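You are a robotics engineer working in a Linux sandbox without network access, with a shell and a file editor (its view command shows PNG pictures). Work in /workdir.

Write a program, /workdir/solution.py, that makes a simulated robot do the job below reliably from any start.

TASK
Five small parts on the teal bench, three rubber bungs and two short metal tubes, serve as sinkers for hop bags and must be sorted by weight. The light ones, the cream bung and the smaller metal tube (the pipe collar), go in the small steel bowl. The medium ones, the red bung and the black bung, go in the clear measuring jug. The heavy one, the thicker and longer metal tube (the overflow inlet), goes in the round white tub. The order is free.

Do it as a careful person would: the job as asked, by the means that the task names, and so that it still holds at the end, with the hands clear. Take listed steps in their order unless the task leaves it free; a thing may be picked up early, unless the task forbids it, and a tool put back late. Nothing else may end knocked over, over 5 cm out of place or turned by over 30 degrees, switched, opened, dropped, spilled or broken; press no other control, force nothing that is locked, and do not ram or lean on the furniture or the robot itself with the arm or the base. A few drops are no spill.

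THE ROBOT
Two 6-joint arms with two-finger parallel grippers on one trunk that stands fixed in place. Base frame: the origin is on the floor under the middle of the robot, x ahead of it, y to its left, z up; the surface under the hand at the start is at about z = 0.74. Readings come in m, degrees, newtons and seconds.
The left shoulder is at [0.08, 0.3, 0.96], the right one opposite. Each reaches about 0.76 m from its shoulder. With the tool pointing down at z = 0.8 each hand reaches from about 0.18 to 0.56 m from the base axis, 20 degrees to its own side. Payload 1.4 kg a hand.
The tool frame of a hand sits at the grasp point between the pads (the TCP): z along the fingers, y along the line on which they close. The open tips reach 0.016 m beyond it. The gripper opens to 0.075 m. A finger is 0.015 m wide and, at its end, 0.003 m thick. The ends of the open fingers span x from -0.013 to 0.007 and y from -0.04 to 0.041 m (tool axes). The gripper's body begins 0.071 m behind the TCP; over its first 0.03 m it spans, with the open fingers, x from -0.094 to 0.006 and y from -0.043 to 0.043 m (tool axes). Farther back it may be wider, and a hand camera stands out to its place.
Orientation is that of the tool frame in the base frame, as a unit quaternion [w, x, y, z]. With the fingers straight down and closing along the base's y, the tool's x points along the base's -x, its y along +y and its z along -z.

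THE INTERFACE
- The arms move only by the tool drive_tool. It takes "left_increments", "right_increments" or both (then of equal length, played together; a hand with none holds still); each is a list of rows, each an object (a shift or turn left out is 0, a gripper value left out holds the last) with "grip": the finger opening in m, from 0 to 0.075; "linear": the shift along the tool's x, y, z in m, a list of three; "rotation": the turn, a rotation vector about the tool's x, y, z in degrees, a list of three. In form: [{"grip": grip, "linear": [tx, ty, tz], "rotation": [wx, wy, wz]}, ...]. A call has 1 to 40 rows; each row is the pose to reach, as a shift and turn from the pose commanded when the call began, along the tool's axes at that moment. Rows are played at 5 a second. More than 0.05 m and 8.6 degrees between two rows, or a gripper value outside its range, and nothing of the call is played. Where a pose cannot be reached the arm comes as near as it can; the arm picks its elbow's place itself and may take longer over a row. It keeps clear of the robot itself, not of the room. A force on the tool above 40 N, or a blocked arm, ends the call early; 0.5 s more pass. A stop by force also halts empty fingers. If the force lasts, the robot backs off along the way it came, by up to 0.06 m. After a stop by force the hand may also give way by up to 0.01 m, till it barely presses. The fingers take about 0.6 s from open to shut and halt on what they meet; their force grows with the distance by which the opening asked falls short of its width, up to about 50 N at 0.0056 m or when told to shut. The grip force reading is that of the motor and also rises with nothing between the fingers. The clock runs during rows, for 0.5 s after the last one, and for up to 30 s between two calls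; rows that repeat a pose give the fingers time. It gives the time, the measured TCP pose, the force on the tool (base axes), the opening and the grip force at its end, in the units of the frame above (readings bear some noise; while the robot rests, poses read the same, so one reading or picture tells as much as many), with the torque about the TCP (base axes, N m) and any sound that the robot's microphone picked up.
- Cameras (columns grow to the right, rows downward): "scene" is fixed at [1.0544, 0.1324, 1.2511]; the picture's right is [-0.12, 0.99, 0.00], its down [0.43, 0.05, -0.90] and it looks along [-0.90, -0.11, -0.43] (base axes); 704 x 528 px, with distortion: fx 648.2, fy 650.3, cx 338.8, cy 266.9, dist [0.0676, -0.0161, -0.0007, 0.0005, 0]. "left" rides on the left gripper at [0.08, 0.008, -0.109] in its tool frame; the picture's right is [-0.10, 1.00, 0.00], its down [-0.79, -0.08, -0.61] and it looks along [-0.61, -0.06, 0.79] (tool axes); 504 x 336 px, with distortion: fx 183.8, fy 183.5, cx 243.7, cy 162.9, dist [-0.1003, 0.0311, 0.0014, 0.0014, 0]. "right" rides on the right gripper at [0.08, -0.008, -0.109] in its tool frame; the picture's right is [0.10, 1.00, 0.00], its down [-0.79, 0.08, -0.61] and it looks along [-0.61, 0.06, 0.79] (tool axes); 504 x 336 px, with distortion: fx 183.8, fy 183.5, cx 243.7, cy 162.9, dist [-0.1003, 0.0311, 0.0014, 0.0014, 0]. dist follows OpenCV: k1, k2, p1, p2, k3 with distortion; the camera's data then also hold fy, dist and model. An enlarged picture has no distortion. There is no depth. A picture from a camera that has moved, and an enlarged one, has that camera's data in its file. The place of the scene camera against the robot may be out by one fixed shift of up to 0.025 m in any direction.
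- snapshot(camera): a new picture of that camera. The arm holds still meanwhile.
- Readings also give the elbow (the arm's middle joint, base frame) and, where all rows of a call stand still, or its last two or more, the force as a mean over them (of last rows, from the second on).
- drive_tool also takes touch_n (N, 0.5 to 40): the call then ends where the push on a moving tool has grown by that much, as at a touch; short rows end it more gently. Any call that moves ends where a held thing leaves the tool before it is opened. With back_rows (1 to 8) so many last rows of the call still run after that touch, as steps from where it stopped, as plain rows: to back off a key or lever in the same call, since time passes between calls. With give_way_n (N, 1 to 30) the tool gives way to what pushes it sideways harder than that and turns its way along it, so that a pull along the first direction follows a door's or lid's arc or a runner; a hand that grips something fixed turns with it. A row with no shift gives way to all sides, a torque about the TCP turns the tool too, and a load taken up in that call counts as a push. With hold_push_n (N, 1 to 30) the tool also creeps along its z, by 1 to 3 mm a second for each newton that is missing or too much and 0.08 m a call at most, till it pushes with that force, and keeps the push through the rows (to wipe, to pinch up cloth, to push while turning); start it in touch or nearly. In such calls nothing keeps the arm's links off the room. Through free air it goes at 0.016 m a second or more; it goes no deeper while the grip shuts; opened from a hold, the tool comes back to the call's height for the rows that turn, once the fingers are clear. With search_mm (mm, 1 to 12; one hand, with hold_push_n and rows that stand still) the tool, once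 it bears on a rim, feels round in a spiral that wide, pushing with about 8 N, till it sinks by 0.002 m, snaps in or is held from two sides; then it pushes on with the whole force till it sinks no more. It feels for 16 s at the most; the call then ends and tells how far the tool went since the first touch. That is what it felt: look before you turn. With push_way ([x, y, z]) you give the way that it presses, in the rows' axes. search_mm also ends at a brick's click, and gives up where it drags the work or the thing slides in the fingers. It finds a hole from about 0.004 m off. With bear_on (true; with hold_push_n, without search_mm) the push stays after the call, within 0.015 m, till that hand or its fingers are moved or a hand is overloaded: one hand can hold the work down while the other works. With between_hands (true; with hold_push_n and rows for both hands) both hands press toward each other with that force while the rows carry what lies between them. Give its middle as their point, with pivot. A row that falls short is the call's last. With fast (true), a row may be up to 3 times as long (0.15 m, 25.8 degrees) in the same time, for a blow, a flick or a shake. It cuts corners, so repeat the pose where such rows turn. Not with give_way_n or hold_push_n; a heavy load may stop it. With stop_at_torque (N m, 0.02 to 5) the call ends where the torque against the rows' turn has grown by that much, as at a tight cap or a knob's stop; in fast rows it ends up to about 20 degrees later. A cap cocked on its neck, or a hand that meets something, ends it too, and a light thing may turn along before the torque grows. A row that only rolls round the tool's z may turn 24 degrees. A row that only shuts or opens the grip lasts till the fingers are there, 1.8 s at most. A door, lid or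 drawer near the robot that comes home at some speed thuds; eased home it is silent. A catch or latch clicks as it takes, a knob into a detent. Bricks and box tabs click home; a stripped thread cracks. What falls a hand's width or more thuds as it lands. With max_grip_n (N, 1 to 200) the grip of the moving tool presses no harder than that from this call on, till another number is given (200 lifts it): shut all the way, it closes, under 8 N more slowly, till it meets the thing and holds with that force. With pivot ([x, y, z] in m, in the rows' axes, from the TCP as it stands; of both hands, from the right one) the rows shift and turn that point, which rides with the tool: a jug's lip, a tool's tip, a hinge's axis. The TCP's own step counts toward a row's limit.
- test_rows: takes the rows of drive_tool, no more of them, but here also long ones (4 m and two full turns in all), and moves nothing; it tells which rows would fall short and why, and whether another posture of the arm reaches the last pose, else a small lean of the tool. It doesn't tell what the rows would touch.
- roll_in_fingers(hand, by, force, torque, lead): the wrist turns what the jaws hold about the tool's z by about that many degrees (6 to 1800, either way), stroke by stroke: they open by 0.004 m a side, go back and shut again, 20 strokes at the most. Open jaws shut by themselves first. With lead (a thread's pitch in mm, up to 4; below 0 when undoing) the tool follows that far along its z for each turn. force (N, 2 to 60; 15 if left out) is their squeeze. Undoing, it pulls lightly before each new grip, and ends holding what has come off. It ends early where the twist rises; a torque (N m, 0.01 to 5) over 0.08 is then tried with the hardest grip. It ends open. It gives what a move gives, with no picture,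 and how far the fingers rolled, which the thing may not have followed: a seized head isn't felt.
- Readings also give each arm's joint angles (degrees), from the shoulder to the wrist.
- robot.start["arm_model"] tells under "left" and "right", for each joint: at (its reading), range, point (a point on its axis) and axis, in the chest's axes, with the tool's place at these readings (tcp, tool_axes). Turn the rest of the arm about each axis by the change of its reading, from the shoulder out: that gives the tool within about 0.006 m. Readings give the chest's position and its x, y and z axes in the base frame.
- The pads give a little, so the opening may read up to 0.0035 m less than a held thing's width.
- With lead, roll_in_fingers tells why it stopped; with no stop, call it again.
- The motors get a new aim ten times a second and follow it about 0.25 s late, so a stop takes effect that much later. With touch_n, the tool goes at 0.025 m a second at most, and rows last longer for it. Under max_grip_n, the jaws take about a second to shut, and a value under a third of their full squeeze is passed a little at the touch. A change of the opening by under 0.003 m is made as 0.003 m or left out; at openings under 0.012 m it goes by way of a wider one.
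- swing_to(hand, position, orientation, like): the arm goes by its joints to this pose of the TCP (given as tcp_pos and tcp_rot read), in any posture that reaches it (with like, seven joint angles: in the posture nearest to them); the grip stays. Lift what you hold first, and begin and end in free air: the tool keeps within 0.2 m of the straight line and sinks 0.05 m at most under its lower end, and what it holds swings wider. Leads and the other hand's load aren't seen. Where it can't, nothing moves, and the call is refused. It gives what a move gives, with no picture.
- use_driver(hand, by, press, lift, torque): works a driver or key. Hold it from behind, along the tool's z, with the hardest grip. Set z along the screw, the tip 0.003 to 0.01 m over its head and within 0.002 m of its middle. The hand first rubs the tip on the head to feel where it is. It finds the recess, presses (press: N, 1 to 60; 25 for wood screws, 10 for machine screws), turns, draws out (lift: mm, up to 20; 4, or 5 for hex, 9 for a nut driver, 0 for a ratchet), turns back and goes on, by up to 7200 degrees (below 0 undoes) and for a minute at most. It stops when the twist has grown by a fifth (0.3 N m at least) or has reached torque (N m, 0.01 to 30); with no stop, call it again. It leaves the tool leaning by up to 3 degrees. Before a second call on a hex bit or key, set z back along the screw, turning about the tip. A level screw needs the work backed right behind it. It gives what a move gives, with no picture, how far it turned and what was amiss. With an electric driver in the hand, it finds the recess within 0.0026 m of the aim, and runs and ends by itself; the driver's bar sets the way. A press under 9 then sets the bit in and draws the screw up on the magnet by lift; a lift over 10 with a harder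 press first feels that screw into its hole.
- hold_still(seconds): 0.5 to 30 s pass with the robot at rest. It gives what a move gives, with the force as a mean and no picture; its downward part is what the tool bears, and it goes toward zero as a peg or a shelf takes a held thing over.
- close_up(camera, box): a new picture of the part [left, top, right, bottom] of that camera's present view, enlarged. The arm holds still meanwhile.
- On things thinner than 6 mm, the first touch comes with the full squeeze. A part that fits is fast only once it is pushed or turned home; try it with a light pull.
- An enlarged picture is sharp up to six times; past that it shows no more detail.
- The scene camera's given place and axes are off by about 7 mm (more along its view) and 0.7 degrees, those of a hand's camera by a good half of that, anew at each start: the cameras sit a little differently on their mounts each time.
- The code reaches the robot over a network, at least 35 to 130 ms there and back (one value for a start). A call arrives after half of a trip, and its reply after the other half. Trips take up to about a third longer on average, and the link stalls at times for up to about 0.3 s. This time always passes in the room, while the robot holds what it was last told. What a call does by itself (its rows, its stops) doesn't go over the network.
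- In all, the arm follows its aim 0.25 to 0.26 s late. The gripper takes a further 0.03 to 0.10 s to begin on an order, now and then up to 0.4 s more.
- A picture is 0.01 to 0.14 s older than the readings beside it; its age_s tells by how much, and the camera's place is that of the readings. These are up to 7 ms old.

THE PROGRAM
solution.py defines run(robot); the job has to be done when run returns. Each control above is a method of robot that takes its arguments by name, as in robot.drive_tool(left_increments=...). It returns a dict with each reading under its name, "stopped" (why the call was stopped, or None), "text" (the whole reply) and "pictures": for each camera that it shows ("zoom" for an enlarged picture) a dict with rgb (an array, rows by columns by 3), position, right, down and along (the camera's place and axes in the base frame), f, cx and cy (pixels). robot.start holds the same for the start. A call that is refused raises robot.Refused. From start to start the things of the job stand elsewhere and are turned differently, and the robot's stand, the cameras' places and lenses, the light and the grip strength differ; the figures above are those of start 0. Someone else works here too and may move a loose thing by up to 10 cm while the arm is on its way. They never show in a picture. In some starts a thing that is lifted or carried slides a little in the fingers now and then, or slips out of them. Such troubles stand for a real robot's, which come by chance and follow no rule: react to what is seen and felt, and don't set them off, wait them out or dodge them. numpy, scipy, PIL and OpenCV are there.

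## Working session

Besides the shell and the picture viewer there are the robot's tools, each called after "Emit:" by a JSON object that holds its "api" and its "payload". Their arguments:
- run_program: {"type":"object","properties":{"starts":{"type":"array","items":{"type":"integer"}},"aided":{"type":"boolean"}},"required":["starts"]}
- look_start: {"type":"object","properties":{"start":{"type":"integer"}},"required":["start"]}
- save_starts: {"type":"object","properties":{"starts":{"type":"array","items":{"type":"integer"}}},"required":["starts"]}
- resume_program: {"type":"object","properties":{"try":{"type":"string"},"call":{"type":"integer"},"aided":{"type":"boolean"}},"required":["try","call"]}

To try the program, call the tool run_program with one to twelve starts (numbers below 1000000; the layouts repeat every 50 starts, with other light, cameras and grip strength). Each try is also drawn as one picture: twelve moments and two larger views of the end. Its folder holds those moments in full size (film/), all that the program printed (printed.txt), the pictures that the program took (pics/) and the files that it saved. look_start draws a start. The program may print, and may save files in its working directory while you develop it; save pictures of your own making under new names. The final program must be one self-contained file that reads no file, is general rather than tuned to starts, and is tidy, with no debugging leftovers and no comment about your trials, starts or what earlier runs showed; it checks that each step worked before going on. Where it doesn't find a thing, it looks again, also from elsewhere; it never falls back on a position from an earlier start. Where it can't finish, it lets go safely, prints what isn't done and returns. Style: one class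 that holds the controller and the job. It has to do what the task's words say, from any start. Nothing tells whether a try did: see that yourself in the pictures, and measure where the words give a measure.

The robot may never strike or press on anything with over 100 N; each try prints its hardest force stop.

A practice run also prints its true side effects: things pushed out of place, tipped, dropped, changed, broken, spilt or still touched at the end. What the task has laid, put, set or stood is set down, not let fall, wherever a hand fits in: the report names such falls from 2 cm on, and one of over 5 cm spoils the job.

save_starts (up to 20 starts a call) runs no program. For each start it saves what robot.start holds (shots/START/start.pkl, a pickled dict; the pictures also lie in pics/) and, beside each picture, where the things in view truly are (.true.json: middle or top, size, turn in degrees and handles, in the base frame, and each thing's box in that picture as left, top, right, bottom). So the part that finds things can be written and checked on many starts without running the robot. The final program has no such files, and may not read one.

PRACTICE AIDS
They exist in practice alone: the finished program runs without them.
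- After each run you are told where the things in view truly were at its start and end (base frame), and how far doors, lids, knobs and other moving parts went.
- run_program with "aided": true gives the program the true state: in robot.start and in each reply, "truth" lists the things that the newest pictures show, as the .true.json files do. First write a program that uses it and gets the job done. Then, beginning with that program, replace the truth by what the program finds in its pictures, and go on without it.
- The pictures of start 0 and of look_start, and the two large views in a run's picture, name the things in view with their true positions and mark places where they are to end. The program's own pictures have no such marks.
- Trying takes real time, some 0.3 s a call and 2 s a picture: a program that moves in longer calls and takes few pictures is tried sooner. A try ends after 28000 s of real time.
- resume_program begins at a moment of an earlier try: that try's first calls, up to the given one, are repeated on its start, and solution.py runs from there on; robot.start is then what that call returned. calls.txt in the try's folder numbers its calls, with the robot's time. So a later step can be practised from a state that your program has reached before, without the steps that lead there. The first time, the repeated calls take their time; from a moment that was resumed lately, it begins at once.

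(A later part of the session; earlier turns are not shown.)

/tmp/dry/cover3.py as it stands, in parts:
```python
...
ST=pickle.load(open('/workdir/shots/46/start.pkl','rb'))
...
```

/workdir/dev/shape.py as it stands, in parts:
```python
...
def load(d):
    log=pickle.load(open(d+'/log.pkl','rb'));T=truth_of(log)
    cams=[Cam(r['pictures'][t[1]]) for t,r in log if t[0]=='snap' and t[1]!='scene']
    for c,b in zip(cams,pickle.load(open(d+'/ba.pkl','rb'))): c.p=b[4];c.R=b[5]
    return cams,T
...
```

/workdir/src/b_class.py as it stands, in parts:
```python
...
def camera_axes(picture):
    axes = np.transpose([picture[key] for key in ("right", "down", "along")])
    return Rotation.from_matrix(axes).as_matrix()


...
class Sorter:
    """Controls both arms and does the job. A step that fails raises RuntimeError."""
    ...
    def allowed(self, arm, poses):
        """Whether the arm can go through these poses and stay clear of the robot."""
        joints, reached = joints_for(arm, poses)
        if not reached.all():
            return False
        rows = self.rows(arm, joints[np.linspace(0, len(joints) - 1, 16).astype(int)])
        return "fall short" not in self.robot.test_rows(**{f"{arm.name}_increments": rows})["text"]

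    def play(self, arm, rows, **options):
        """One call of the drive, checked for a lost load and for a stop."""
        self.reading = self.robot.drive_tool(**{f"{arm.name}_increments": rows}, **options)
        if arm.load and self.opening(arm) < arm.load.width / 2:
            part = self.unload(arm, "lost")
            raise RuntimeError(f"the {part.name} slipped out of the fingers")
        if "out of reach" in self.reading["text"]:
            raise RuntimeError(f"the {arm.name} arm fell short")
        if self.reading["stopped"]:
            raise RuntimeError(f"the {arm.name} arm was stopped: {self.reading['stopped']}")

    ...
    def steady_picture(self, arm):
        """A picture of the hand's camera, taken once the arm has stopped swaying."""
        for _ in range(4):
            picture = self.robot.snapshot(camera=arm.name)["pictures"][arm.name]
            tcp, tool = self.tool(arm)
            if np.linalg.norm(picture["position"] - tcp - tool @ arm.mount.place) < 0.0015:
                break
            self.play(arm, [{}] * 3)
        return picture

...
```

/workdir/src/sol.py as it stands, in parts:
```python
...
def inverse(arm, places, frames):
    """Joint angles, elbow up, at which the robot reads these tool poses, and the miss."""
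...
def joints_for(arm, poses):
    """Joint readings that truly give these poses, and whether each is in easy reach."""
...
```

View /tmp/v.png

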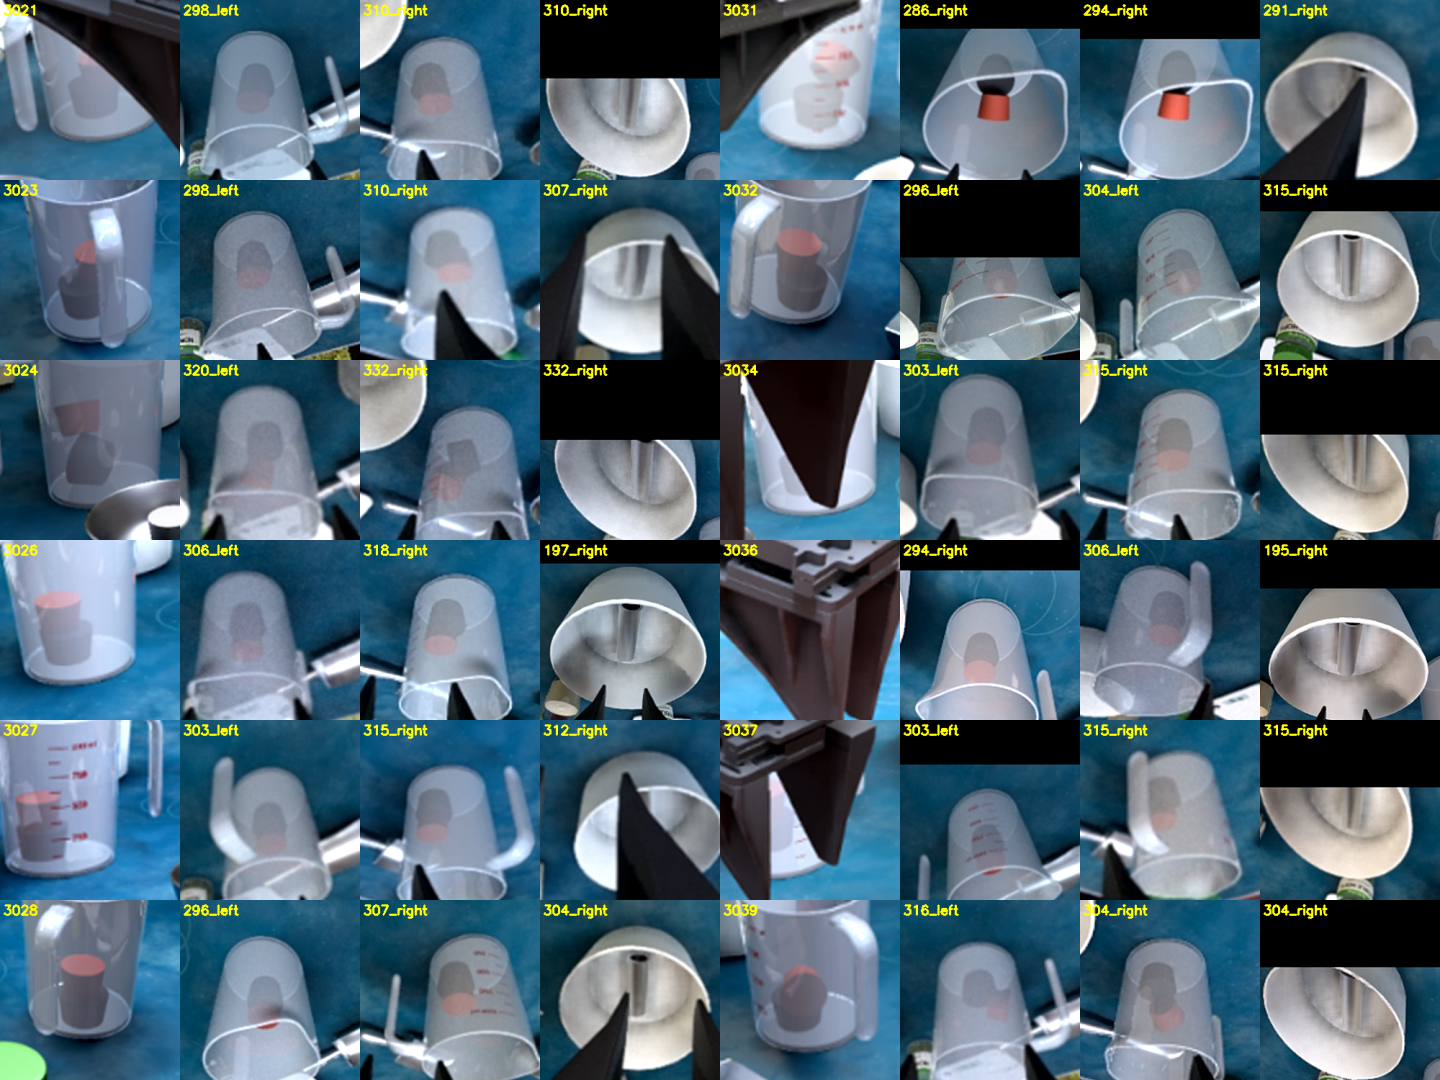

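Emit:
{"api": "run_program", "payload": {"starts": [3040,3041,3042,3043,3044,3046,3047,3048,3049,3088]}}

```text
start 3040: the program ran to its end; ended at 351 s after 282 calls; force stops 0; side effects: none; picture: runs/048_start3040/film.png
truly, at the start (base frame, m): pipe collar middle [0.41, 0.27, 0.749], turned -90.0 degrees; weighing bowl middle [0.471, 0.376, 0.763], turned 7.0 degrees; rubber bung middle [0.318, 0.093, 0.754], turned -116.0 degrees; rubber bung middle [0.38, -0.068, 0.754], turned -150.0 degrees; measuring jug middle [0.621, 0.071, 0.812], turned 178.0 degrees; rubber bung middle [0.382, 0.017, 0.754], turned 4.0 degrees; overflow inlet middle [0.4, -0.14, 0.753], turned -90.0 degrees; grist tub middle [0.549, -0.19, 0.783], turned 74.0 degrees; teaspoon middle [0.57, -0.47, 0.747], turned -85.0 degrees; yeast glass middle [0.695, -0.31, 0.79], turned -90.0 degrees; lid middle [0.725, -0.11, 0.829], turned -83.0 degrees; hop jar middle [0.725, -0.11, 0.786], turned -83.0 degrees; crown cap middle [0.74, -0.5, 0.743], turned -90.0 degrees; lid middle [0.65, -0.64, 0.859], turned -102.0 degrees; grain scoop middle [0.765, 0.13, 0.761], turned -87.0 degrees; malt jar middle [0.65, -0.64, 0.801], turned -102.0 degrees
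truly, at the end (base frame, m): pipe collar middle [0.475, 0.359, 0.756], turned -73.0 degrees; weighing bowl middle [0.471, 0.376, 0.763], turned 7.0 degrees; rubber bung middle [0.465, 0.391, 0.761], turned -56.0 degrees; measuring jug middle [0.623, 0.071, 0.812], turned 178.0 degrees; overflow inlet middle [0.549, -0.193, 0.757], turned -74.0 degrees; grist tub middle [0.549, -0.19, 0.783], turned 74.0 degrees; teaspoon middle [0.57, -0.47, 0.747], turned -85.0 degrees; left bench drawer middle [0.45, 0.26, 0.628], slid to 0.0 (shut 0.0, open 0.34); right bench drawer middle [0.45, -0.64, 0.628], slid to 0.0 (shut 0.0, open 0.34); middle bench drawer middle [0.45, -0.19, 0.628], slid to 0.0 (shut 0.0, open 0.34); lid middle [0.65, -0.64, 0.859], turned -102.0 degrees
truly, parts that move: middle bench drawer slides from 0 (shut) to 340 (open) mm: 0 at the start, 0 to 0 on the way, 0 at the end; left bench drawer slides from 0 (shut) to 340 (open) mm: 0 at the start, 0 to 0 on the way, 0 at the end; right bench drawer slides from 0 (shut) to 340 (open) mm: 0 at the start, 0 to 0 on the way, 0 at the end; kitchen scale tare button slides from 0 (shut) to 2 (open) mm: -0 at the start, -0 to -0 on the way, -0 at the end

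start 3041: the program ran to its end; ended at 344 s after 284 calls; force stops 0; side effects: none; picture: runs/048_start3041/film.png
truly, at the start (base frame, m): pipe collar middle [0.41, 0.27, 0.749], turned -90.0 degrees; weighing bowl middle [0.576, 0.416, 0.763], turned 102.0 degrees; rubber bung middle [0.413, 0.188, 0.754], turned 124.0 degrees; rubber bung middle [0.402, -0.003, 0.754], turned 159.0 degrees; measuring jug middle [0.573, 0.041, 0.812], turned -5.0 degrees; rubber bung middle [0.305, 0.023, 0.754], turned -173.0 degrees; overflow inlet middle [0.4, -0.14, 0.753], turned -90.0 degrees; grist tub middle [0.549, -0.194, 0.783], turned 86.0 degrees; left bench drawer middle [0.45, 0.26, 0.628], slid to 0.0 (shut 0.0, open 0.34); middle bench drawer middle [0.45, -0.19, 0.628], slid to 0.0 (shut 0.0, open 0.34); teaspoon middle [0.57, -0.47, 0.747], turned -85.0 degrees; yeast glass middle [0.695, -0.31, 0.79], turned -90.0 degrees; lid middle [0.725, -0.11, 0.829], turned -83.0 degrees; crown cap middle [0.74, -0.5, 0.743], turned -90.0 degrees; lid middle [0.65, -0.64, 0.859], turned -102.0 degrees; right bench drawer middle [0.45, -0.64, 0.628], slid to 0.0 (shut 0.0, open 0.34)
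truly, at the end (base frame, m): pipe collar middle [0.581, 0.395, 0.756], turned -77.0 degrees; weighing bowl middle [0.576, 0.416, 0.763], turned 102.0 degrees; rubber bung middle [0.573, 0.431, 0.761], turned 154.0 degrees; measuring jug middle [0.578, 0.039, 0.812], turned -5.0 degrees; grist tub middle [0.549, -0.194, 0.783], turned 86.0 degrees; teaspoon middle [0.57, -0.47, 0.747], turned -85.0 degrees; left bench drawer middle [0.45, 0.26, 0.628], slid to 0.0 (shut 0.0, open 0.34); right bench drawer middle [0.45, -0.64, 0.628], slid to 0.0 (shut 0.0, open 0.34); middle bench drawer middle [0.45, -0.19, 0.628], slid to 0.0 (shut 0.0, open 0.34); lid middle [0.65, -0.64, 0.859], turned -102.0 degrees
truly, parts that move: left bench drawer slides from 0 (shut) to 340 (open) mm: 0 at the start, 0 to 0 on the way, 0 at the end; middle bench drawer slides from 0 (shut) to 340 (open) mm: 0 at the start, 0 to 0 on the way, 0 at the end; right bench drawer slides from 0 (shut) to 340 (open) mm: 0 at the start, 0 to 0 on the way, 0 at the end; kitchen scale tare button slides from 0 (shut) to 2 (open) mm: -0 at the start, -0 to -0 on the way, -0 at the end

start 3042: the program ran to its end; ended at 349 s after 286 calls; force stops 0; side effects: none; picture: runs/048_start3042/film.png
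truly, at the start (base frame, m): pipe collar middle [0.36, 0.22, 0.749], turned -90.0 degrees; weighing bowl middle [0.426, 0.34, 0.763], turned 119.0 degrees; rubber bung middle [0.329, 0.099, 0.754], turned -3.0 degrees; rubber bung middle [0.253, -0.14, 0.754], turned -45.0 degrees; measuring jug middle [0.5, 0.009, 0.812], turned -176.0 degrees; rubber bung middle [0.272, 0.016, 0.754], turned -138.0 degrees; overflow inlet middle [0.35, -0.19, 0.753], turned -90.0 degrees; grist tub middle [0.514, -0.234, 0.783], turned 96.0 degrees; yeast glass middle [0.645, -0.36, 0.79], turned -90.0 degrees; teaspoon middle [0.52, -0.52, 0.747], turned -85.0 degrees; lid middle [0.675, -0.16, 0.829], turned -83.0 degrees; hop jar middle [0.675, -0.16, 0.786], turned -83.0 degrees; crown cap middle [0.69, -0.49, 0.743], turned -90.0 degrees; grain scoop middle [0.715, 0.08, 0.761], turned -87.0 degrees; lid middle [0.6, -0.69, 0.859], turned -102.0 degrees; malt jar middle [0.6, -0.69, 0.801], turned -102.0 degrees
truly, at the end (base frame, m): pipe collar middle [0.427, 0.357, 0.756], turned -92.0 degrees; weighing bowl middle [0.426, 0.34, 0.763], turned 119.0 degrees; rubber bung middle [0.425, 0.324, 0.761], turned 27.0 degrees; measuring jug middle [0.506, 0.01, 0.812], turned -176.0 degrees; grist tub middle [0.514, -0.234, 0.783], turned 96.0 degrees; teaspoon middle [0.52, -0.52, 0.747], turned -85.0 degrees; middle bench drawer middle [0.4, -0.24, 0.628], slid to 0.0 (shut 0.0, open 0.34); yeast glass middle [0.645, -0.36, 0.79], turned -90.0 degrees; lid middle [0.6, -0.69, 0.859], turned -102.0 degrees; malt jar middle [0.6, -0.69, 0.801], turned -102.0 degrees
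truly, parts that move: kitchen scale tare button slides from 0 (shut) to 2 (open) mm: -0 at the start, -0 to -0 on the way, -0 at the end; middle bench drawer slides from 0 (shut) to 340 (open) mm: 0 at the start, 0 to 0 on the way, 0 at the end

start 3043: the program ran to its end; ended at 301 s after 267 calls; force stops 0; side effects: none; picture: runs/048_start3043/film.png
truly, at the start (base frame, m): pipe collar middle [0.41, 0.17, 0.749], turned -90.0 degrees; weighing bowl middle [0.552, 0.241, 0.763], turned 89.0 degrees; rubber bung middle [0.336, 0.033, 0.754], turned 170.0 degrees; rubber bung middle [0.325, -0.22, 0.754], turned 93.0 degrees; measuring jug middle [0.566, -0.051, 0.812], turned 74.0 degrees; rubber bung middle [0.363, -0.101, 0.754], turned 58.0 degrees; overflow inlet middle [0.4, -0.24, 0.753], turned -90.0 degrees; grist tub middle [0.559, -0.262, 0.783], turned -71.0 degrees; yeast glass middle [0.695, -0.41, 0.79], turned -90.0 degrees; lid middle [0.725, -0.21, 0.829], turned -83.0 degrees; hop jar middle [0.725, -0.21, 0.786], turned -83.0 degrees; teaspoon middle [0.57, -0.57, 0.747], turned -85.0 degrees
truly, at the end (base frame, m): pipe collar middle [0.547, 0.222, 0.756], turned -105.0 degrees; weighing bowl middle [0.552, 0.241, 0.763], turned 89.0 degrees; rubber bung middle [0.553, 0.256, 0.761], turned -145.0 degrees; rubber bung middle [0.325, -0.22, 0.754], turned 93.0 degrees; measuring jug middle [0.662, -0.032, 0.812], turned 73.0 degrees; rubber bung middle [0.45, -0.11, 0.754], turned 155.0 degrees; overflow inlet middle [0.56, -0.265, 0.757], turned -90.0 degrees; grist tub middle [0.559, -0.262, 0.783], turned -71.0 degrees; middle bench drawer middle [0.45, -0.29, 0.628], slid to 0.0 (shut 0.0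, open 0.34); teaspoon middle [0.57, -0.57, 0.747], turned -85.0 degrees; yeast glass middle [0.695, -0.41, 0.79], turned -90.0 degrees
truly, parts that move: kitchen scale tare button slides from 0 (shut) to 2 (open) mm: -0 at the start, -0 to -0 on the way, -0 at the end; middle bench drawer slides from 0 (shut) to 340 (open) mm: 0 at the start, 0 to 0 on the way, 0 at the end; left bench drawer slides from 0 (shut) to 340 (open) mm: 0 at the start, 0 to 0 on the way, 0 at the end
Setback: the right arm has no clear way.
Setback: the right arm has no clear way.
Setback: the right arm has no clear way.
Setback: the right arm has no clear way.
Setback: the right arm has no clear way.
Setback: the right arm has no clear way.
Setback: the right arm has no clear way.
Setback: the right arm has no clear way.
Setback: the right arm has no clear way.
Setback: the right arm has no clear way.
Setback: the right arm has no clear way.
Setback: the right arm has no clear way.
Setback: the right arm has no clear way.
Setback: the right arm has no clear way.
Setback: the right arm has no clear way.
Setback: the right arm has no clear way.
Setback: the right arm has no clear way.
Setback: the right arm has no clear way.
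Setback: the right arm has no clear way.
Not done: the black bung is not in the measuring jug.
Not done: the red bung is not in the measuring jug.

start 3044: the program ran to its end; ended at 364 s after 299 calls; force stops 0; side effects: none; picture: runs/048_start3044/film.png
truly, at the start (base frame, m): pipe collar middle [0.36, 0.27, 0.749], turned -90.0 degrees; weighing bowl middle [0.539, 0.397, 0.763], turned -153.0 degrees; rubber bung middle [0.273, 0.132, 0.754], turned -176.0 degrees; rubber bung middle [0.357, -0.067, 0.754], turned 106.0 degrees; measuring jug middle [0.549, -0.003, 0.812], turned 80.0 degrees; rubber bung middle [0.403, 0.062, 0.754], turned -161.0 degrees; overflow inlet middle [0.35, -0.14, 0.753], turned -90.0 degrees; grist tub middle [0.497, -0.212, 0.783], turned -109.0 degrees; teaspoon middle [0.52, -0.47, 0.747], turned -85.0 degrees; yeast glass middle [0.645, -0.31, 0.79], turned -90.0 degrees; lid middle [0.675, -0.11, 0.829], turned -83.0 degrees; hop jar middle [0.675, -0.11, 0.786], turned -83.0 degrees; grain scoop middle [0.715, 0.13, 0.761], turned -87.0 degrees; lid middle [0.6, -0.64, 0.859], turned -102.0 degrees; malt jar middle [0.6, -0.64, 0.801], turned -102.0 degrees; kitchen scale tare button middle [0.764, -0.125, 0.759], slid to -0.0 (shut 0.0, open 0.002)
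truly, at the end (base frame, m): pipe collar middle [0.544, 0.377, 0.756], turned -76.0 degrees; weighing bowl middle [0.539, 0.397, 0.763], turned -153.0 degrees; rubber bung middle [0.535, 0.411, 0.761], turned -102.0 degrees; measuring jug middle [0.554, -0.004, 0.812], turned 81.0 degrees; overflow inlet middle [0.499, -0.213, 0.757], turned -75.0 degrees; grist tub middle [0.497, -0.212, 0.783], turned -109.0 degrees; teaspoon middle [0.52, -0.47, 0.747], turned -85.0 degrees; lid middle [0.6, -0.64, 0.859], turned -102.0 degrees; yeast glass middle [0.645, -0.31, 0.79], turned -90.0 degrees; malt jar middle [0.6, -0.64, 0.801], turned -102.0 degrees
truly, parts that move: kitchen scale tare button slides from 0 (shut) to 2 (open) mm: -0 at the start, -0 to -0 on the way, -0 at the end

start 3046: the program ran to its end; ended at 356 s after 303 calls; force stops 0; side effects: none; picture: runs/048_start3046/film.png
truly, at the start (base frame, m): pipe collar middle [0.31, 0.22, 0.749], turned -90.0 degrees; weighing bowl middle [0.499, 0.373, 0.763], turned -86.0 degrees; rubber bung middle [0.206, 0.167, 0.754], turned 160.0 degrees; rubber bung middle [0.397, -0.015, 0.754], turned -81.0 degrees; measuring jug middle [0.522, 0.088, 0.812], turned 80.0 degrees; rubber bung middle [0.243, 0.077, 0.754], turned 50.0 degrees; overflow inlet middle [0.3, -0.19, 0.753], turned -90.0 degrees; grist tub middle [0.441, -0.236, 0.783], turned 8.0 degrees; yeast glass middle [0.595, -0.36, 0.79], turned -90.0 degrees; lid middle [0.625, -0.16, 0.829], turned -83.0 degrees; teaspoon middle [0.47, -0.52, 0.747], turned -85.0 degrees; hop jar middle [0.625, -0.16, 0.786], turned -83.0 degrees; grain scoop middle [0.665, 0.08, 0.761], turned -87.0 degrees; crown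 cap middle [0.64, -0.55, 0.743], turned -90.0 degrees; grain bowl middle [0.779, 0.351, 0.79], turned -75.0 degrees; beer bottle middle [0.78, -0.43, 0.853], turned -67.0 degrees
truly, at the end (base frame, m): pipe collar middle [0.492, 0.394, 0.756], turned -71.0 degrees; weighing bowl middle [0.499, 0.373, 0.763], turned -86.0 degrees; rubber bung middle [0.503, 0.361, 0.761], turned -171.0 degrees; measuring jug middle [0.525, 0.087, 0.812], turned 80.0 degrees; overflow inlet middle [0.444, -0.237, 0.757], turned -75.0 degrees; grist tub middle [0.441, -0.236, 0.783], turned 8.0 degrees; teaspoon middle [0.47, -0.52, 0.747], turned -85.0 degrees; yeast glass middle [0.595, -0.36, 0.79], turned -90.0 degrees; lid middle [0.55, -0.69, 0.859], turned -102.0 degrees; malt jar middle [0.55, -0.69, 0.801], turned -102.0 degrees; crown cap middle [0.64, -0.49, 0.743], turned -90.0 degrees; crown cap middle [0.64, -0.55, 0.743], turned -90.0 degrees; lid middle [0.625, -0.16, 0.829], turned -83.0 degrees
truly, parts that move: kitchen scale tare button slides from 0 (shut) to 2 (open) mm: -0 at the start, -0 to -0 on the way, -0 at the end; capper bell slides from 0 (shut) to 32 (open) mm: 0 at the start, 0 to 0 on the way, 0 at the end

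start 3047: the program ran to its end; ended at 332 s after 285 calls; force stops 0; side effects: none; picture: runs/048_start3047/film.png
truly, at the start (base frame, m): pipe collar middle [0.36, 0.22, 0.749], turned -90.0 degrees; weighing bowl middle [0.443, 0.32, 0.763], turned -84.0 degrees; rubber bung middle [0.262, 0.14, 0.754], turned -97.0 degrees; rubber bung middle [0.252, -0.083, 0.754], turned 26.0 degrees; measuring jug middle [0.518, 0.051, 0.812], turned 17.0 degrees; rubber bung middle [0.349, -0.062, 0.754], turned -157.0 degrees; overflow inlet middle [0.35, -0.19, 0.753], turned -90.0 degrees; grist tub middle [0.504, -0.182, 0.783], turned -117.0 degrees; yeast glass middle [0.645, -0.36, 0.79], turned -90.0 degrees; teaspoon middle [0.52, -0.52, 0.747], turned -85.0 degrees; lid middle [0.675, -0.16, 0.829], turned -83.0 degrees; hop jar middle [0.675, -0.16, 0.786], turned -83.0 degrees; crown cap middle [0.69, -0.55, 0.743], turned -90.0 degrees; grain scoop middle [0.715, 0.08, 0.761], turned -87.0 degrees; kitchen scale tare button middle [0.764, -0.175, 0.759], slid to -0.0 (shut 0.0, open 0.002); lid middle [0.6, -0.69, 0.859], turned -102.0 degrees
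truly, at the end (base frame, m): pipe collar middle [0.444, 0.338, 0.756], turned -94.0 degrees; weighing bowl middle [0.443, 0.32, 0.763], turned -84.0 degrees; rubber bung middle [0.442, 0.302, 0.761], turned -37.0 degrees; measuring jug middle [0.52, 0.05, 0.812], turned 17.0 degrees; overflow inlet middle [0.504, -0.185, 0.757], turned -75.0 degrees; grist tub middle [0.504, -0.182, 0.783], turned -118.0 degrees; teaspoon middle [0.52, -0.52, 0.747], turned -85.0 degrees; middle bench drawer middle [0.4, -0.24, 0.628], slid to 0.0 (shut 0.0, open 0.34); yeast glass middle [0.645, -0.36, 0.79], turned -90.0 degrees; lid middle [0.6, -0.69, 0.859], turned -102.0 degrees; malt jar middle [0.6, -0.69, 0.801], turned -102.0 degrees
truly, parts that move: kitchen scale tare button slides from 0 (shut) to 2 (open) mm: -0 at the start, -0 to -0 on the way, -0 at the end; middle bench drawer slides from 0 (shut) to 340 (open) mm: 0 at the start, 0 to 0 on the way, 0 at the end; left bench drawer slides from 0 (shut) to 340 (open) mm: 0 at the start, 0 to 0 on the way, 0 at the end

start 3048: the program ran to its end; ended at 386 s after 300 calls; force stops 0; side effects: none; picture: runs/048_start3048/film.png
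truly, at the start (base frame, m): pipe collar middle [0.36, 0.22, 0.749], turned -90.0 degrees; weighing bowl middle [0.572, 0.316, 0.763], turned 152.0 degrees; rubber bung middle [0.367, 0.085, 0.754], turned 52.0 degrees; rubber bung middle [0.266, -0.128, 0.754], turned 52.0 degrees; measuring jug middle [0.548, 0.111, 0.812], turned 110.0 degrees; rubber bung middle [0.362, 0.008, 0.754], turned -45.0 degrees; overflow inlet middle [0.35, -0.19, 0.753], turned -90.0 degrees; grist tub middle [0.507, -0.193, 0.783], turned 166.0 degrees; middle bench drawer middle [0.4, -0.24, 0.628], slid to 0.0 (shut 0.0, open 0.34); left bench drawer middle [0.4, 0.21, 0.628], slid to 0.0 (shut 0.0, open 0.34); yeast glass middle [0.645, -0.36, 0.79], turned -90.0 degrees; teaspoon middle [0.52, -0.52, 0.747], turned -85.0 degrees; lid middle [0.675, -0.16, 0.829], turned -83.0 degrees; hop jar middle [0.675, -0.16, 0.786], turned -83.0 degrees; grain scoop middle [0.715, 0.08, 0.761], turned -87.0 degrees; kitchen scale tare button middle [0.764, -0.175, 0.759], slid to -0.0 (shut 0.0, open 0.002)
truly, at the end (base frame, m): pipe collar middle [0.573, 0.336, 0.756], turned -90.0 degrees; weighing bowl middle [0.572, 0.316, 0.763], turned 152.0 degrees; rubber bung middle [0.573, 0.3, 0.761], turned 112.0 degrees; measuring jug middle [0.552, 0.11, 0.812], turned 110.0 degrees; overflow inlet middle [0.508, -0.195, 0.757], turned -75.0 degrees; grist tub middle [0.507, -0.193, 0.783], turned 166.0 degrees; teaspoon middle [0.52, -0.52, 0.747], turned -85.0 degrees; middle bench drawer middle [0.4, -0.24, 0.628], slid to 0.0 (shut 0.0, open 0.34); yeast glass middle [0.645, -0.36, 0.79], turned -90.0 degrees; left bench drawer middle [0.4, 0.21, 0.628], slid to 0.0 (shut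 0.0, open 0.34); lid middle [0.6, -0.69, 0.859], turned -102.0 degrees; right bench drawer middle [0.4, -0.69, 0.628], slid to 0.0 (shut 0.0, open 0.34); malt jar middle [0.6, -0.69, 0.801], turned -102.0 degrees
truly, parts that move: middle bench drawer slides from 0 (shut) to 340 (open) mm: 0 at the start, 0 to 0 on the way, 0 at the end; left bench drawer slides from 0 (shut) to 340 (open) mm: 0 at the start, 0 to 0 on the way, 0 at the end; kitchen scale tare button slides from 0 (shut) to 2 (open) mm: -0 at the start, -0 to -0 on the way, -0 at the end; right bench drawer slides from 0 (shut) to 340 (open) mm: 0 at the start, 0 to 0 on the way, 0 at the end

start 3049: the program ran to its end; ended at 357 s after 282 calls; force stops 0; side effects: none; picture: runs/048_start3049/film.png
truly, at the start (base frame, m): pipe collar middle [0.41, 0.17, 0.749], turned -90.0 degrees; weighing bowl middle [0.582, 0.293, 0.763], turned -56.0 degrees; rubber bung middle [0.483, 0.045, 0.754], turned -103.0 degrees; rubber bung middle [0.351, -0.171, 0.754], turned 98.0 degrees; measuring jug middle [0.625, -0.04, 0.812], turned 0.0 degrees; rubber bung middle [0.477, -0.047, 0.754], turned 151.0 degrees; overflow inlet middle [0.4, -0.24, 0.753], turned -90.0 degrees; grist tub middle [0.58, -0.245, 0.783], turned -97.0 degrees; yeast glass middle [0.695, -0.41, 0.79], turned -90.0 degrees; lid middle [0.725, -0.21, 0.829], turned -83.0 degrees; hop jar middle [0.725, -0.21, 0.786], turned -83.0 degrees; teaspoon middle [0.57, -0.57, 0.747], turned -85.0 degrees; crown cap middle [0.74, -0.54, 0.743], turned -90.0 degrees; kitchen scale tare button middle [0.814, -0.225, 0.759], slid to -0.0 (shut 0.0, open 0.002)
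truly, at the end (base frame, m): pipe collar middle [0.583, 0.315, 0.756], turned -93.0 degrees; weighing bowl middle [0.582, 0.293, 0.763], turned -56.0 degrees; rubber bung middle [0.581, 0.275, 0.761], turned -73.0 degrees; measuring jug middle [0.625, -0.04, 0.812], turned 0.0 degrees; grist tub middle [0.58, -0.245, 0.783], turned -97.0 degrees; middle bench drawer middle [0.45, -0.29, 0.628], slid to 0.0 (shut 0.0, open 0.34); teaspoon middle [0.57, -0.57, 0.747], turned -85.0 degrees; yeast glass middle [0.695, -0.41, 0.79], turned -90.0 degrees; left bench drawer middle [0.45, 0.16, 0.628], slid to 0.0 (shut 0.0, open 0.34)
truly, parts that move: kitchen scale tare button slides from 0 (shut) to 2 (open) mm: -0 at the start, -0 to -0 on the way, -0 at the end; middle bench drawer slides from 0 (shut) to 340 (open) mm: 0 at the start, 0 to 0 on the way, 0 at the end; left bench drawer slides from 0 (shut) to 340 (open) mm: 0 at the start, 0 to 0 on the way, 0 at the end

start 3088: the program ran to its end; ended at 358 s after 291 calls; force stops 0; side effects: none; picture: runs/048_start3088/film.png
truly, at the start (base frame, m): pipe collar middle [0.36, 0.17, 0.749], turned -90.0 degrees; weighing bowl middle [0.502, 0.157, 0.763], turned 7.0 degrees; rubber bung middle [0.319, 0.031, 0.754], turned -15.0 degrees; rubber bung middle [0.374, -0.1, 0.754], turned -176.0 degrees; measuring jug middle [0.566, -0.024, 0.812], turned -102.0 degrees; rubber bung middle [0.3, -0.042, 0.754], turned 87.0 degrees; overflow inlet middle [0.35, -0.24, 0.753], turned -90.0 degrees; grist tub middle [0.504, -0.254, 0.783], turned -16.0 degrees; yeast glass middle [0.645, -0.41, 0.79], turned -90.0 degrees; lid middle [0.675, -0.21, 0.829], turned -83.0 degrees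; hop jar middle [0.675, -0.21, 0.786], turned -83.0 degrees; teaspoon middle [0.52, -0.57, 0.747], turned -85.0 degrees; grain scoop middle [0.715, 0.03, 0.761], turned -87.0 degrees; grain bowl middle [0.829, 0.301, 0.79], turned -75.0 degrees
truly, at the end (base frame, m): pipe collar middle [0.506, 0.174, 0.756], turned -107.0 degrees; weighing bowl middle [0.502, 0.157, 0.763], turned 7.0 degrees; rubber bung middle [0.496, 0.141, 0.761], turned 60.0 degrees; measuring jug middle [0.57, -0.023, 0.812], turned -103.0 degrees; grist tub middle [0.504, -0.254, 0.783], turned -16.0 degrees; teaspoon middle [0.52, -0.57, 0.747], turned -85.0 degrees; yeast glass middle [0.645, -0.41, 0.79], turned -90.0 degrees
truly, parts that move: kitchen scale tare button slides from 0 (shut) to 2 (open) mm: -0 at the start, -0 to -0 on the way, -0 at the end
```

View /workdir/runs/048_start3043/film.png

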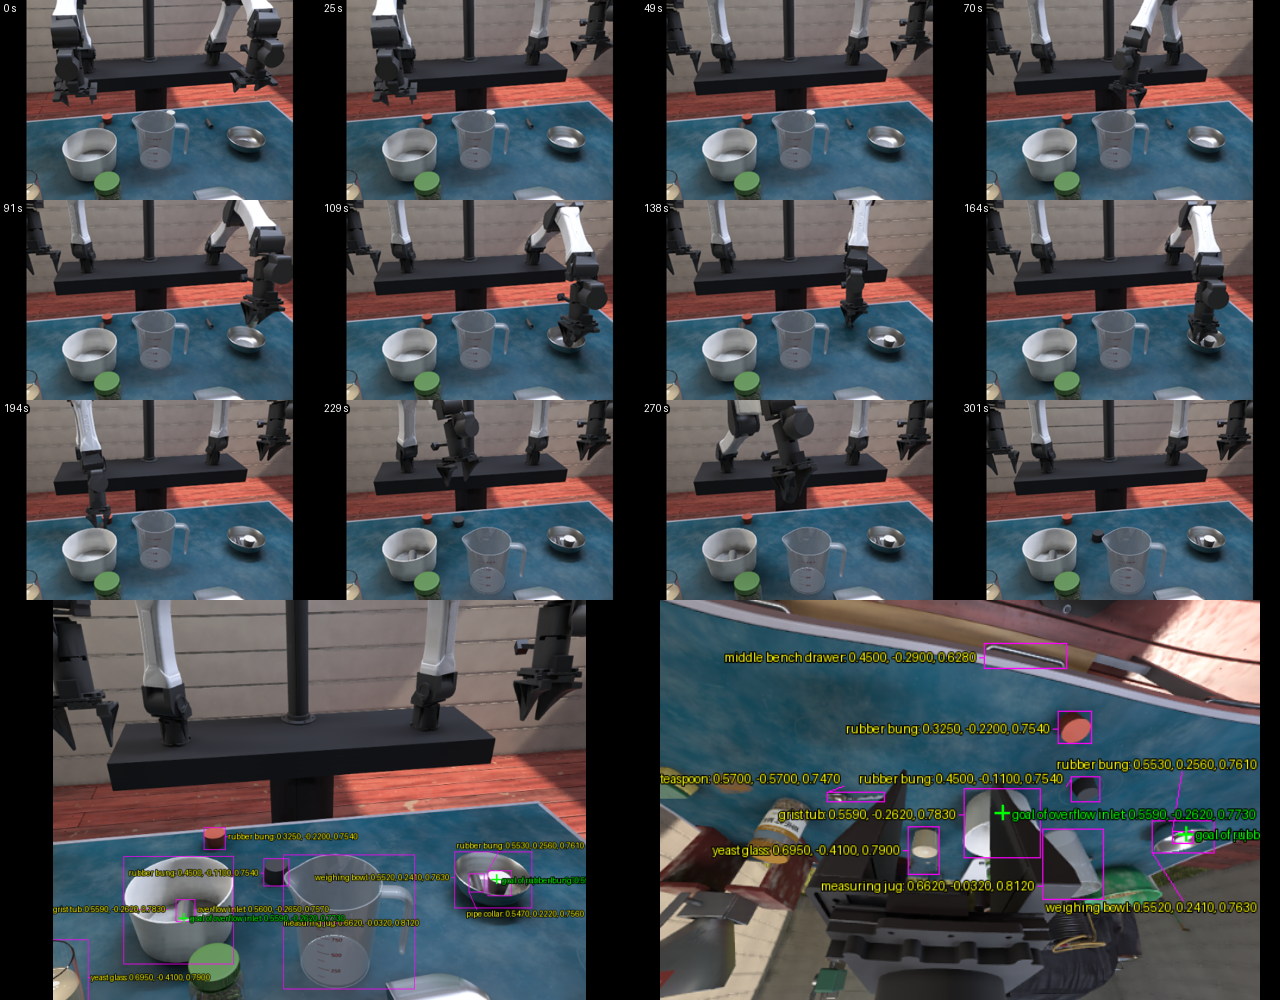

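```bash
cd /workdir/runs/048_start3043 && awk 'NR>=178' calls.txt | sed 's/ s / /; s/drive_tool/D/; s/test_rows/T/; s/snapshot/S/' | tr '\n' ';'; echo; python - <<'E'
import glob,json,numpy as np
for f in sorted(glob.glob('pics/*.json'))[-12:]:
    c=json.load(open(f)); print(f,np.round(c['position'],3),np.round(c['along'],2))
E
cat /tmp/dry_new_*.txt | awk '{print $1,$3}' | sort | uniq -c; grep -h " FAIL " /tmp/dry_new_*.txt | cut -c1-1200; cat /workdir/src/cover3.py
```

```text
178 215.1 D;179 216.0 D;180 216.1 S;181 216.8 T;182 218.0 D;183 219.8 D;184 221.7 D;185 221.7 S;186 223.2 D;187 225.3 D;188 225.5 T;189 228.7 D;190 228.7 S;191 229.9 T;192 230.0 T;193 233.6 D;194 233.7 S;195 234.7 T;196 235.7 D;197 236.6 D;198 237.6 D;199 238.6 D;200 239.6 D;201 240.6 D;202 241.6 D;203 242.5 D;204 243.5 D;205 243.6 S;206 244.4 T;207 246.7 D;208 249.9 D;209 250.0 S;210 250.9 T;211 256.1 D;212 256.1 S;213 257.4 T;214 257.7 S;215 258.4 T;216 258.7 S;217 259.5 T;218 259.7 S;219 260.6 T;220 260.9 S;221 261.8 T;222 262.1 S;223 263.0 T;224 263.3 S;225 264.2 T;226 264.5 S;227 265.4 T;228 265.7 S;229 266.6 T;230 266.9 S;231 267.7 T;232 268.0 S;233 268.8 T;234 269.0 S;235 269.9 T;236 270.1 S;237 271.0 T;238 271.3 S;239 272.1 T;240 272.4 S;241 273.2 T;242 273.5 S;243 274.4 T;244 274.7 S;245 275.7 T;246 276.0 S;247 276.8 T;248 277.1 S;249 278.0 T;250 279.4 D;251 280.8 D;252 281.8 D;253 282.7 D;254 283.7 D;255 284.7 D;256 285.7 D;257 286.7 D;258 287.7 D;259 288.7 D;260 289.7 D;261 290.7 D;262 291.6 D;263 293.0 D;264 294.7 D;265 295.7 D;266 295.9 T;267 300.9 D;
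pics/256_right.json [ 0.432 -0.13   1.032] [ 0.78  0.43 -0.46]
pics/258_right.json [ 0.432 -0.13   1.032] [ 0.78  0.43 -0.46]
pics/260_right.json [ 0.432 -0.13   1.032] [ 0.78  0.43 -0.46]
pics/262_right.json [ 0.432 -0.13   1.032] [ 0.78  0.43 -0.46]
pics/264_right.json [ 0.432 -0.13   1.032] [ 0.78  0.43 -0.46]
pics/267_right.json [ 0.432 -0.13   1.032] [ 0.78  0.43 -0.46]
pics/269_right.json [ 0.432 -0.13   1.032] [ 0.78  0.43 -0.46]
pics/271_right.json [ 0.433 -0.13   1.032] [ 0.78  0.43 -0.46]
pics/273_right.json [ 0.433 -0.13   1.032] [ 0.78  0.43 -0.46]
pics/275_right.json [ 0.433 -0.13   1.032] [ 0.78  0.43 -0.46]
pics/277_right.json [ 0.433 -0.13   1.032] [ 0.78  0.43 -0.46]
pics/279_right.json [ 0.433 -0.13   1.032] [ 0.78  0.43 -0.46]
      1 moved_hidden SETBACK
     51 moved_hidden ok
      8 moved_hidden_near SETBACK
     48 moved_hidden_near ok
"""Synthetic layouts with a fitted model of the robot's own body check."""
from rep import *
import fitbody2 as fb
Q=pickle.load(open('/workdir/dev/bodyfit.pkl','rb'))
names,LAY=pickle.load(open('/workdir/dev/layouts.pkl','rb'));A=np.array(list(LAY.values()))
ST=pickle.load(open('/workdir/shots/46/start.pkl','rb'))
def allowed(self,arm,poses):
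    joints,reached=sol.joints_for(arm,poses)
    if not reached.all(): return False
    self.asked+=1
    p,f=sol.forward(arm,joints)[:2]
    return fb.pieces(Q,p,f,np.full(len(p),arm.side)).min()>0
sol.Sorter.allowed=allowed
def gaps(s,p):
    sk=sol.skin(p)[:,:2];g={}
    for o in s.things:
        if o is not p and o.state=='found': g[o.name]=sol.gap_to(o,sk).min()
    if p is not s.jug:
        h=s.jug.place[:2]+np.outer([0.07,0.08,0.092],sol.directions(s.jugyaw))
        g['handle']=np.linalg.norm(sk[:,None]-h,axis=-1).min()-0.008
    return g
def build(a,rng):
    s=sol.Sorter(NS(start=ST));s.asked=0
    for arm in s.arms: arm.errors=rng.normal(0,1,17)*sol.ERROR_SPREAD*np.r_[[0.7]*6,[0.4]*11]
    for t in s.things: t.state='found';t.place=a[names.index(t.name)]+[0,0,90]
    s.jugyaw=a[6,2];b=np.arange(0,360,5);s.jug.handle=np.maximum(0,np.abs((b-s.jugyaw+180)%360-180)-5)
    return s
def synth(rng,near):
    while True:
        base=A[rng.integers(50),0,:2].copy()
        if near: base[0]=0.31
        a=np.array([A[k,i]-np.r_[A[k,0,:2],0]+np.r_[base+rng.normal(0,0.008,2)*(i>1),0] for i,k in enumerate(rng.integers(50,size=8))])
        s=build(a,rng)
        if min(min(gaps(s,p).values()) for p in s.things)>MINGAP and a[:,0].min()>0.182: return s
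MINGAP=0.012
def trial(s,p):
    v=s.vessels[p.goal];s.asked=0;t=time.process_time()
    try: arm,g,pitch=s.choose_arm(p,v)
    except RuntimeError: return None,None,False
    g=s.plan_grasp(arm,p,pitch)
    alt=g is None and s.plan_grasp(s.other(arm),p,pitch)
    s.cpu=time.process_time()-t
    return arm,g,alt
if __name__=='__main__':
    mode,seed,n=sys.argv[1],int(sys.argv[2]),int(sys.argv[3]);rng=np.random.default_rng(seed);res=[]
    for k in range(n):
        s=build(A[(k+25*seed)%50],rng) if mode=='real' else synth(rng,mode.startswith('near'))
        for p in s.parts:
            if mode.endswith('moved'):
                p0=p.place.copy()
                for _ in range(50):
                    p.place=p0+np.r_[rng.uniform(0.04,0.1)*sol.directions(rng.uniform(0,360)),0]
                    if min(gaps(s,p).values())>0.008 and sol.skin(p)[:,0].min()>max(0.168,s.parts[1].place[0]-0.15): break
                else: p.place=p0
            arm,g,alt=trial(s,p);G=gaps(s,p);o=min(G,key=G.get)
            res.append(dict(k=k,name=p.name,place=p.place.copy(),near=o,gap=G[o],arm=arm and arm.name,cost=g.cost if g else np.inf,pose=g and g.pose,alt=bool(alt),asked=s.asked,cpu=getattr(s,'cpu',0),relay=bool(arm and s.reaching_pitch(arm,s.vessels[p.goal]) is None)))
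            if g: p.state='held'
    pickle.dump(res,open(f'/tmp/c3_{mode}_{seed}.pkl','wb'))
```

```bash
cd /workdir/src && pkill -f dry.py; export OMP_NUM_THREADS=1 OPENBLAS_NUM_THREADS=1; cat > /tmp/r.py <<'E'
import sys; sys.path.insert(0,'/workdir/src')
from cover3 import *
import json
np.set_printoptions(suppress=True,precision=3,linewidth=160)
s=sol.Sorter(NS(start=ST)); arm=s.arms[1]
c=json.load(open('/workdir/runs/048_start3043/pics/256_right.json'))
tool=sol.camera_axes(c)@arm.mount.axes.T
j=sol.inverse(arm,(c['position']-tool@arm.mount.place)[None],tool[None])[0]
print('joints',np.degrees(j[0]),'\nlimits',np.degrees(arm.limits).T, 'foot',arm.foot, 'tcp',c['position']-tool@arm.mount.place)
print(np.array(ST['arm_model']['right']['range']).T)
for z in (0.80,0.86,0.9,0.96,1.0):
    out=[]
    for pitch in (0,15,30,45,55,65,75,85):
        d=np.arange(0.3,0.9,0.005); P=np.c_[arm.foot[0]+d,arm.foot[1]+0*d,z+0*d,0*d,pitch+0*d]
        ok=sol.joints_for(arm,P)[1]; out.append(f'{pitch}:{d[ok].min():.2f}-{d[ok].max():.3f}' if ok.any() else f'{pitch}:none')
    print(z,*out)
E
python /tmp/r.py
```

```text
joints [25.117 51.841 33.173 70.014 89.208  1.649] 
limits [[-142.  -82.   35.  -82.    8. -112.]
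 [ 167.  112.  169.   82.  172.  112.]] foot [ 0.06  -0.3    0.919] tcp [ 0.536 -0.073  0.968]
[[-148.  -88.    0.    2.  -88.    2. -118.]
 [ 173.  118.    0.  175.   88.  178.  118.]]
0.8 0:0.30-0.475 15:0.30-0.540 30:0.30-0.600 45:0.30-0.660 55:0.30-0.695 65:0.33-0.725 75:0.45-0.745 85:0.55-0.750
0.86 0:0.30-0.460 15:0.30-0.525 30:0.30-0.590 45:0.30-0.655 55:0.30-0.690 65:0.33-0.720 75:0.36-0.745 85:0.50-0.760
0.9 0:0.30-0.440 15:0.30-0.510 30:0.30-0.580 45:0.30-0.645 55:0.30-0.685 65:0.30-0.715 75:0.35-0.745 85:0.43-0.760
0.96 0:0.30-0.380 15:0.30-0.480 30:0.30-0.550 45:0.30-0.620 55:0.30-0.665 65:0.30-0.705 75:0.30-0.735 85:0.35-0.755
1.0 0:none 15:0.30-0.450 30:0.30-0.530 45:0.30-0.605 55:0.30-0.650 65:0.30-0.690 75:0.30-0.725 85:0.30-0.750
```

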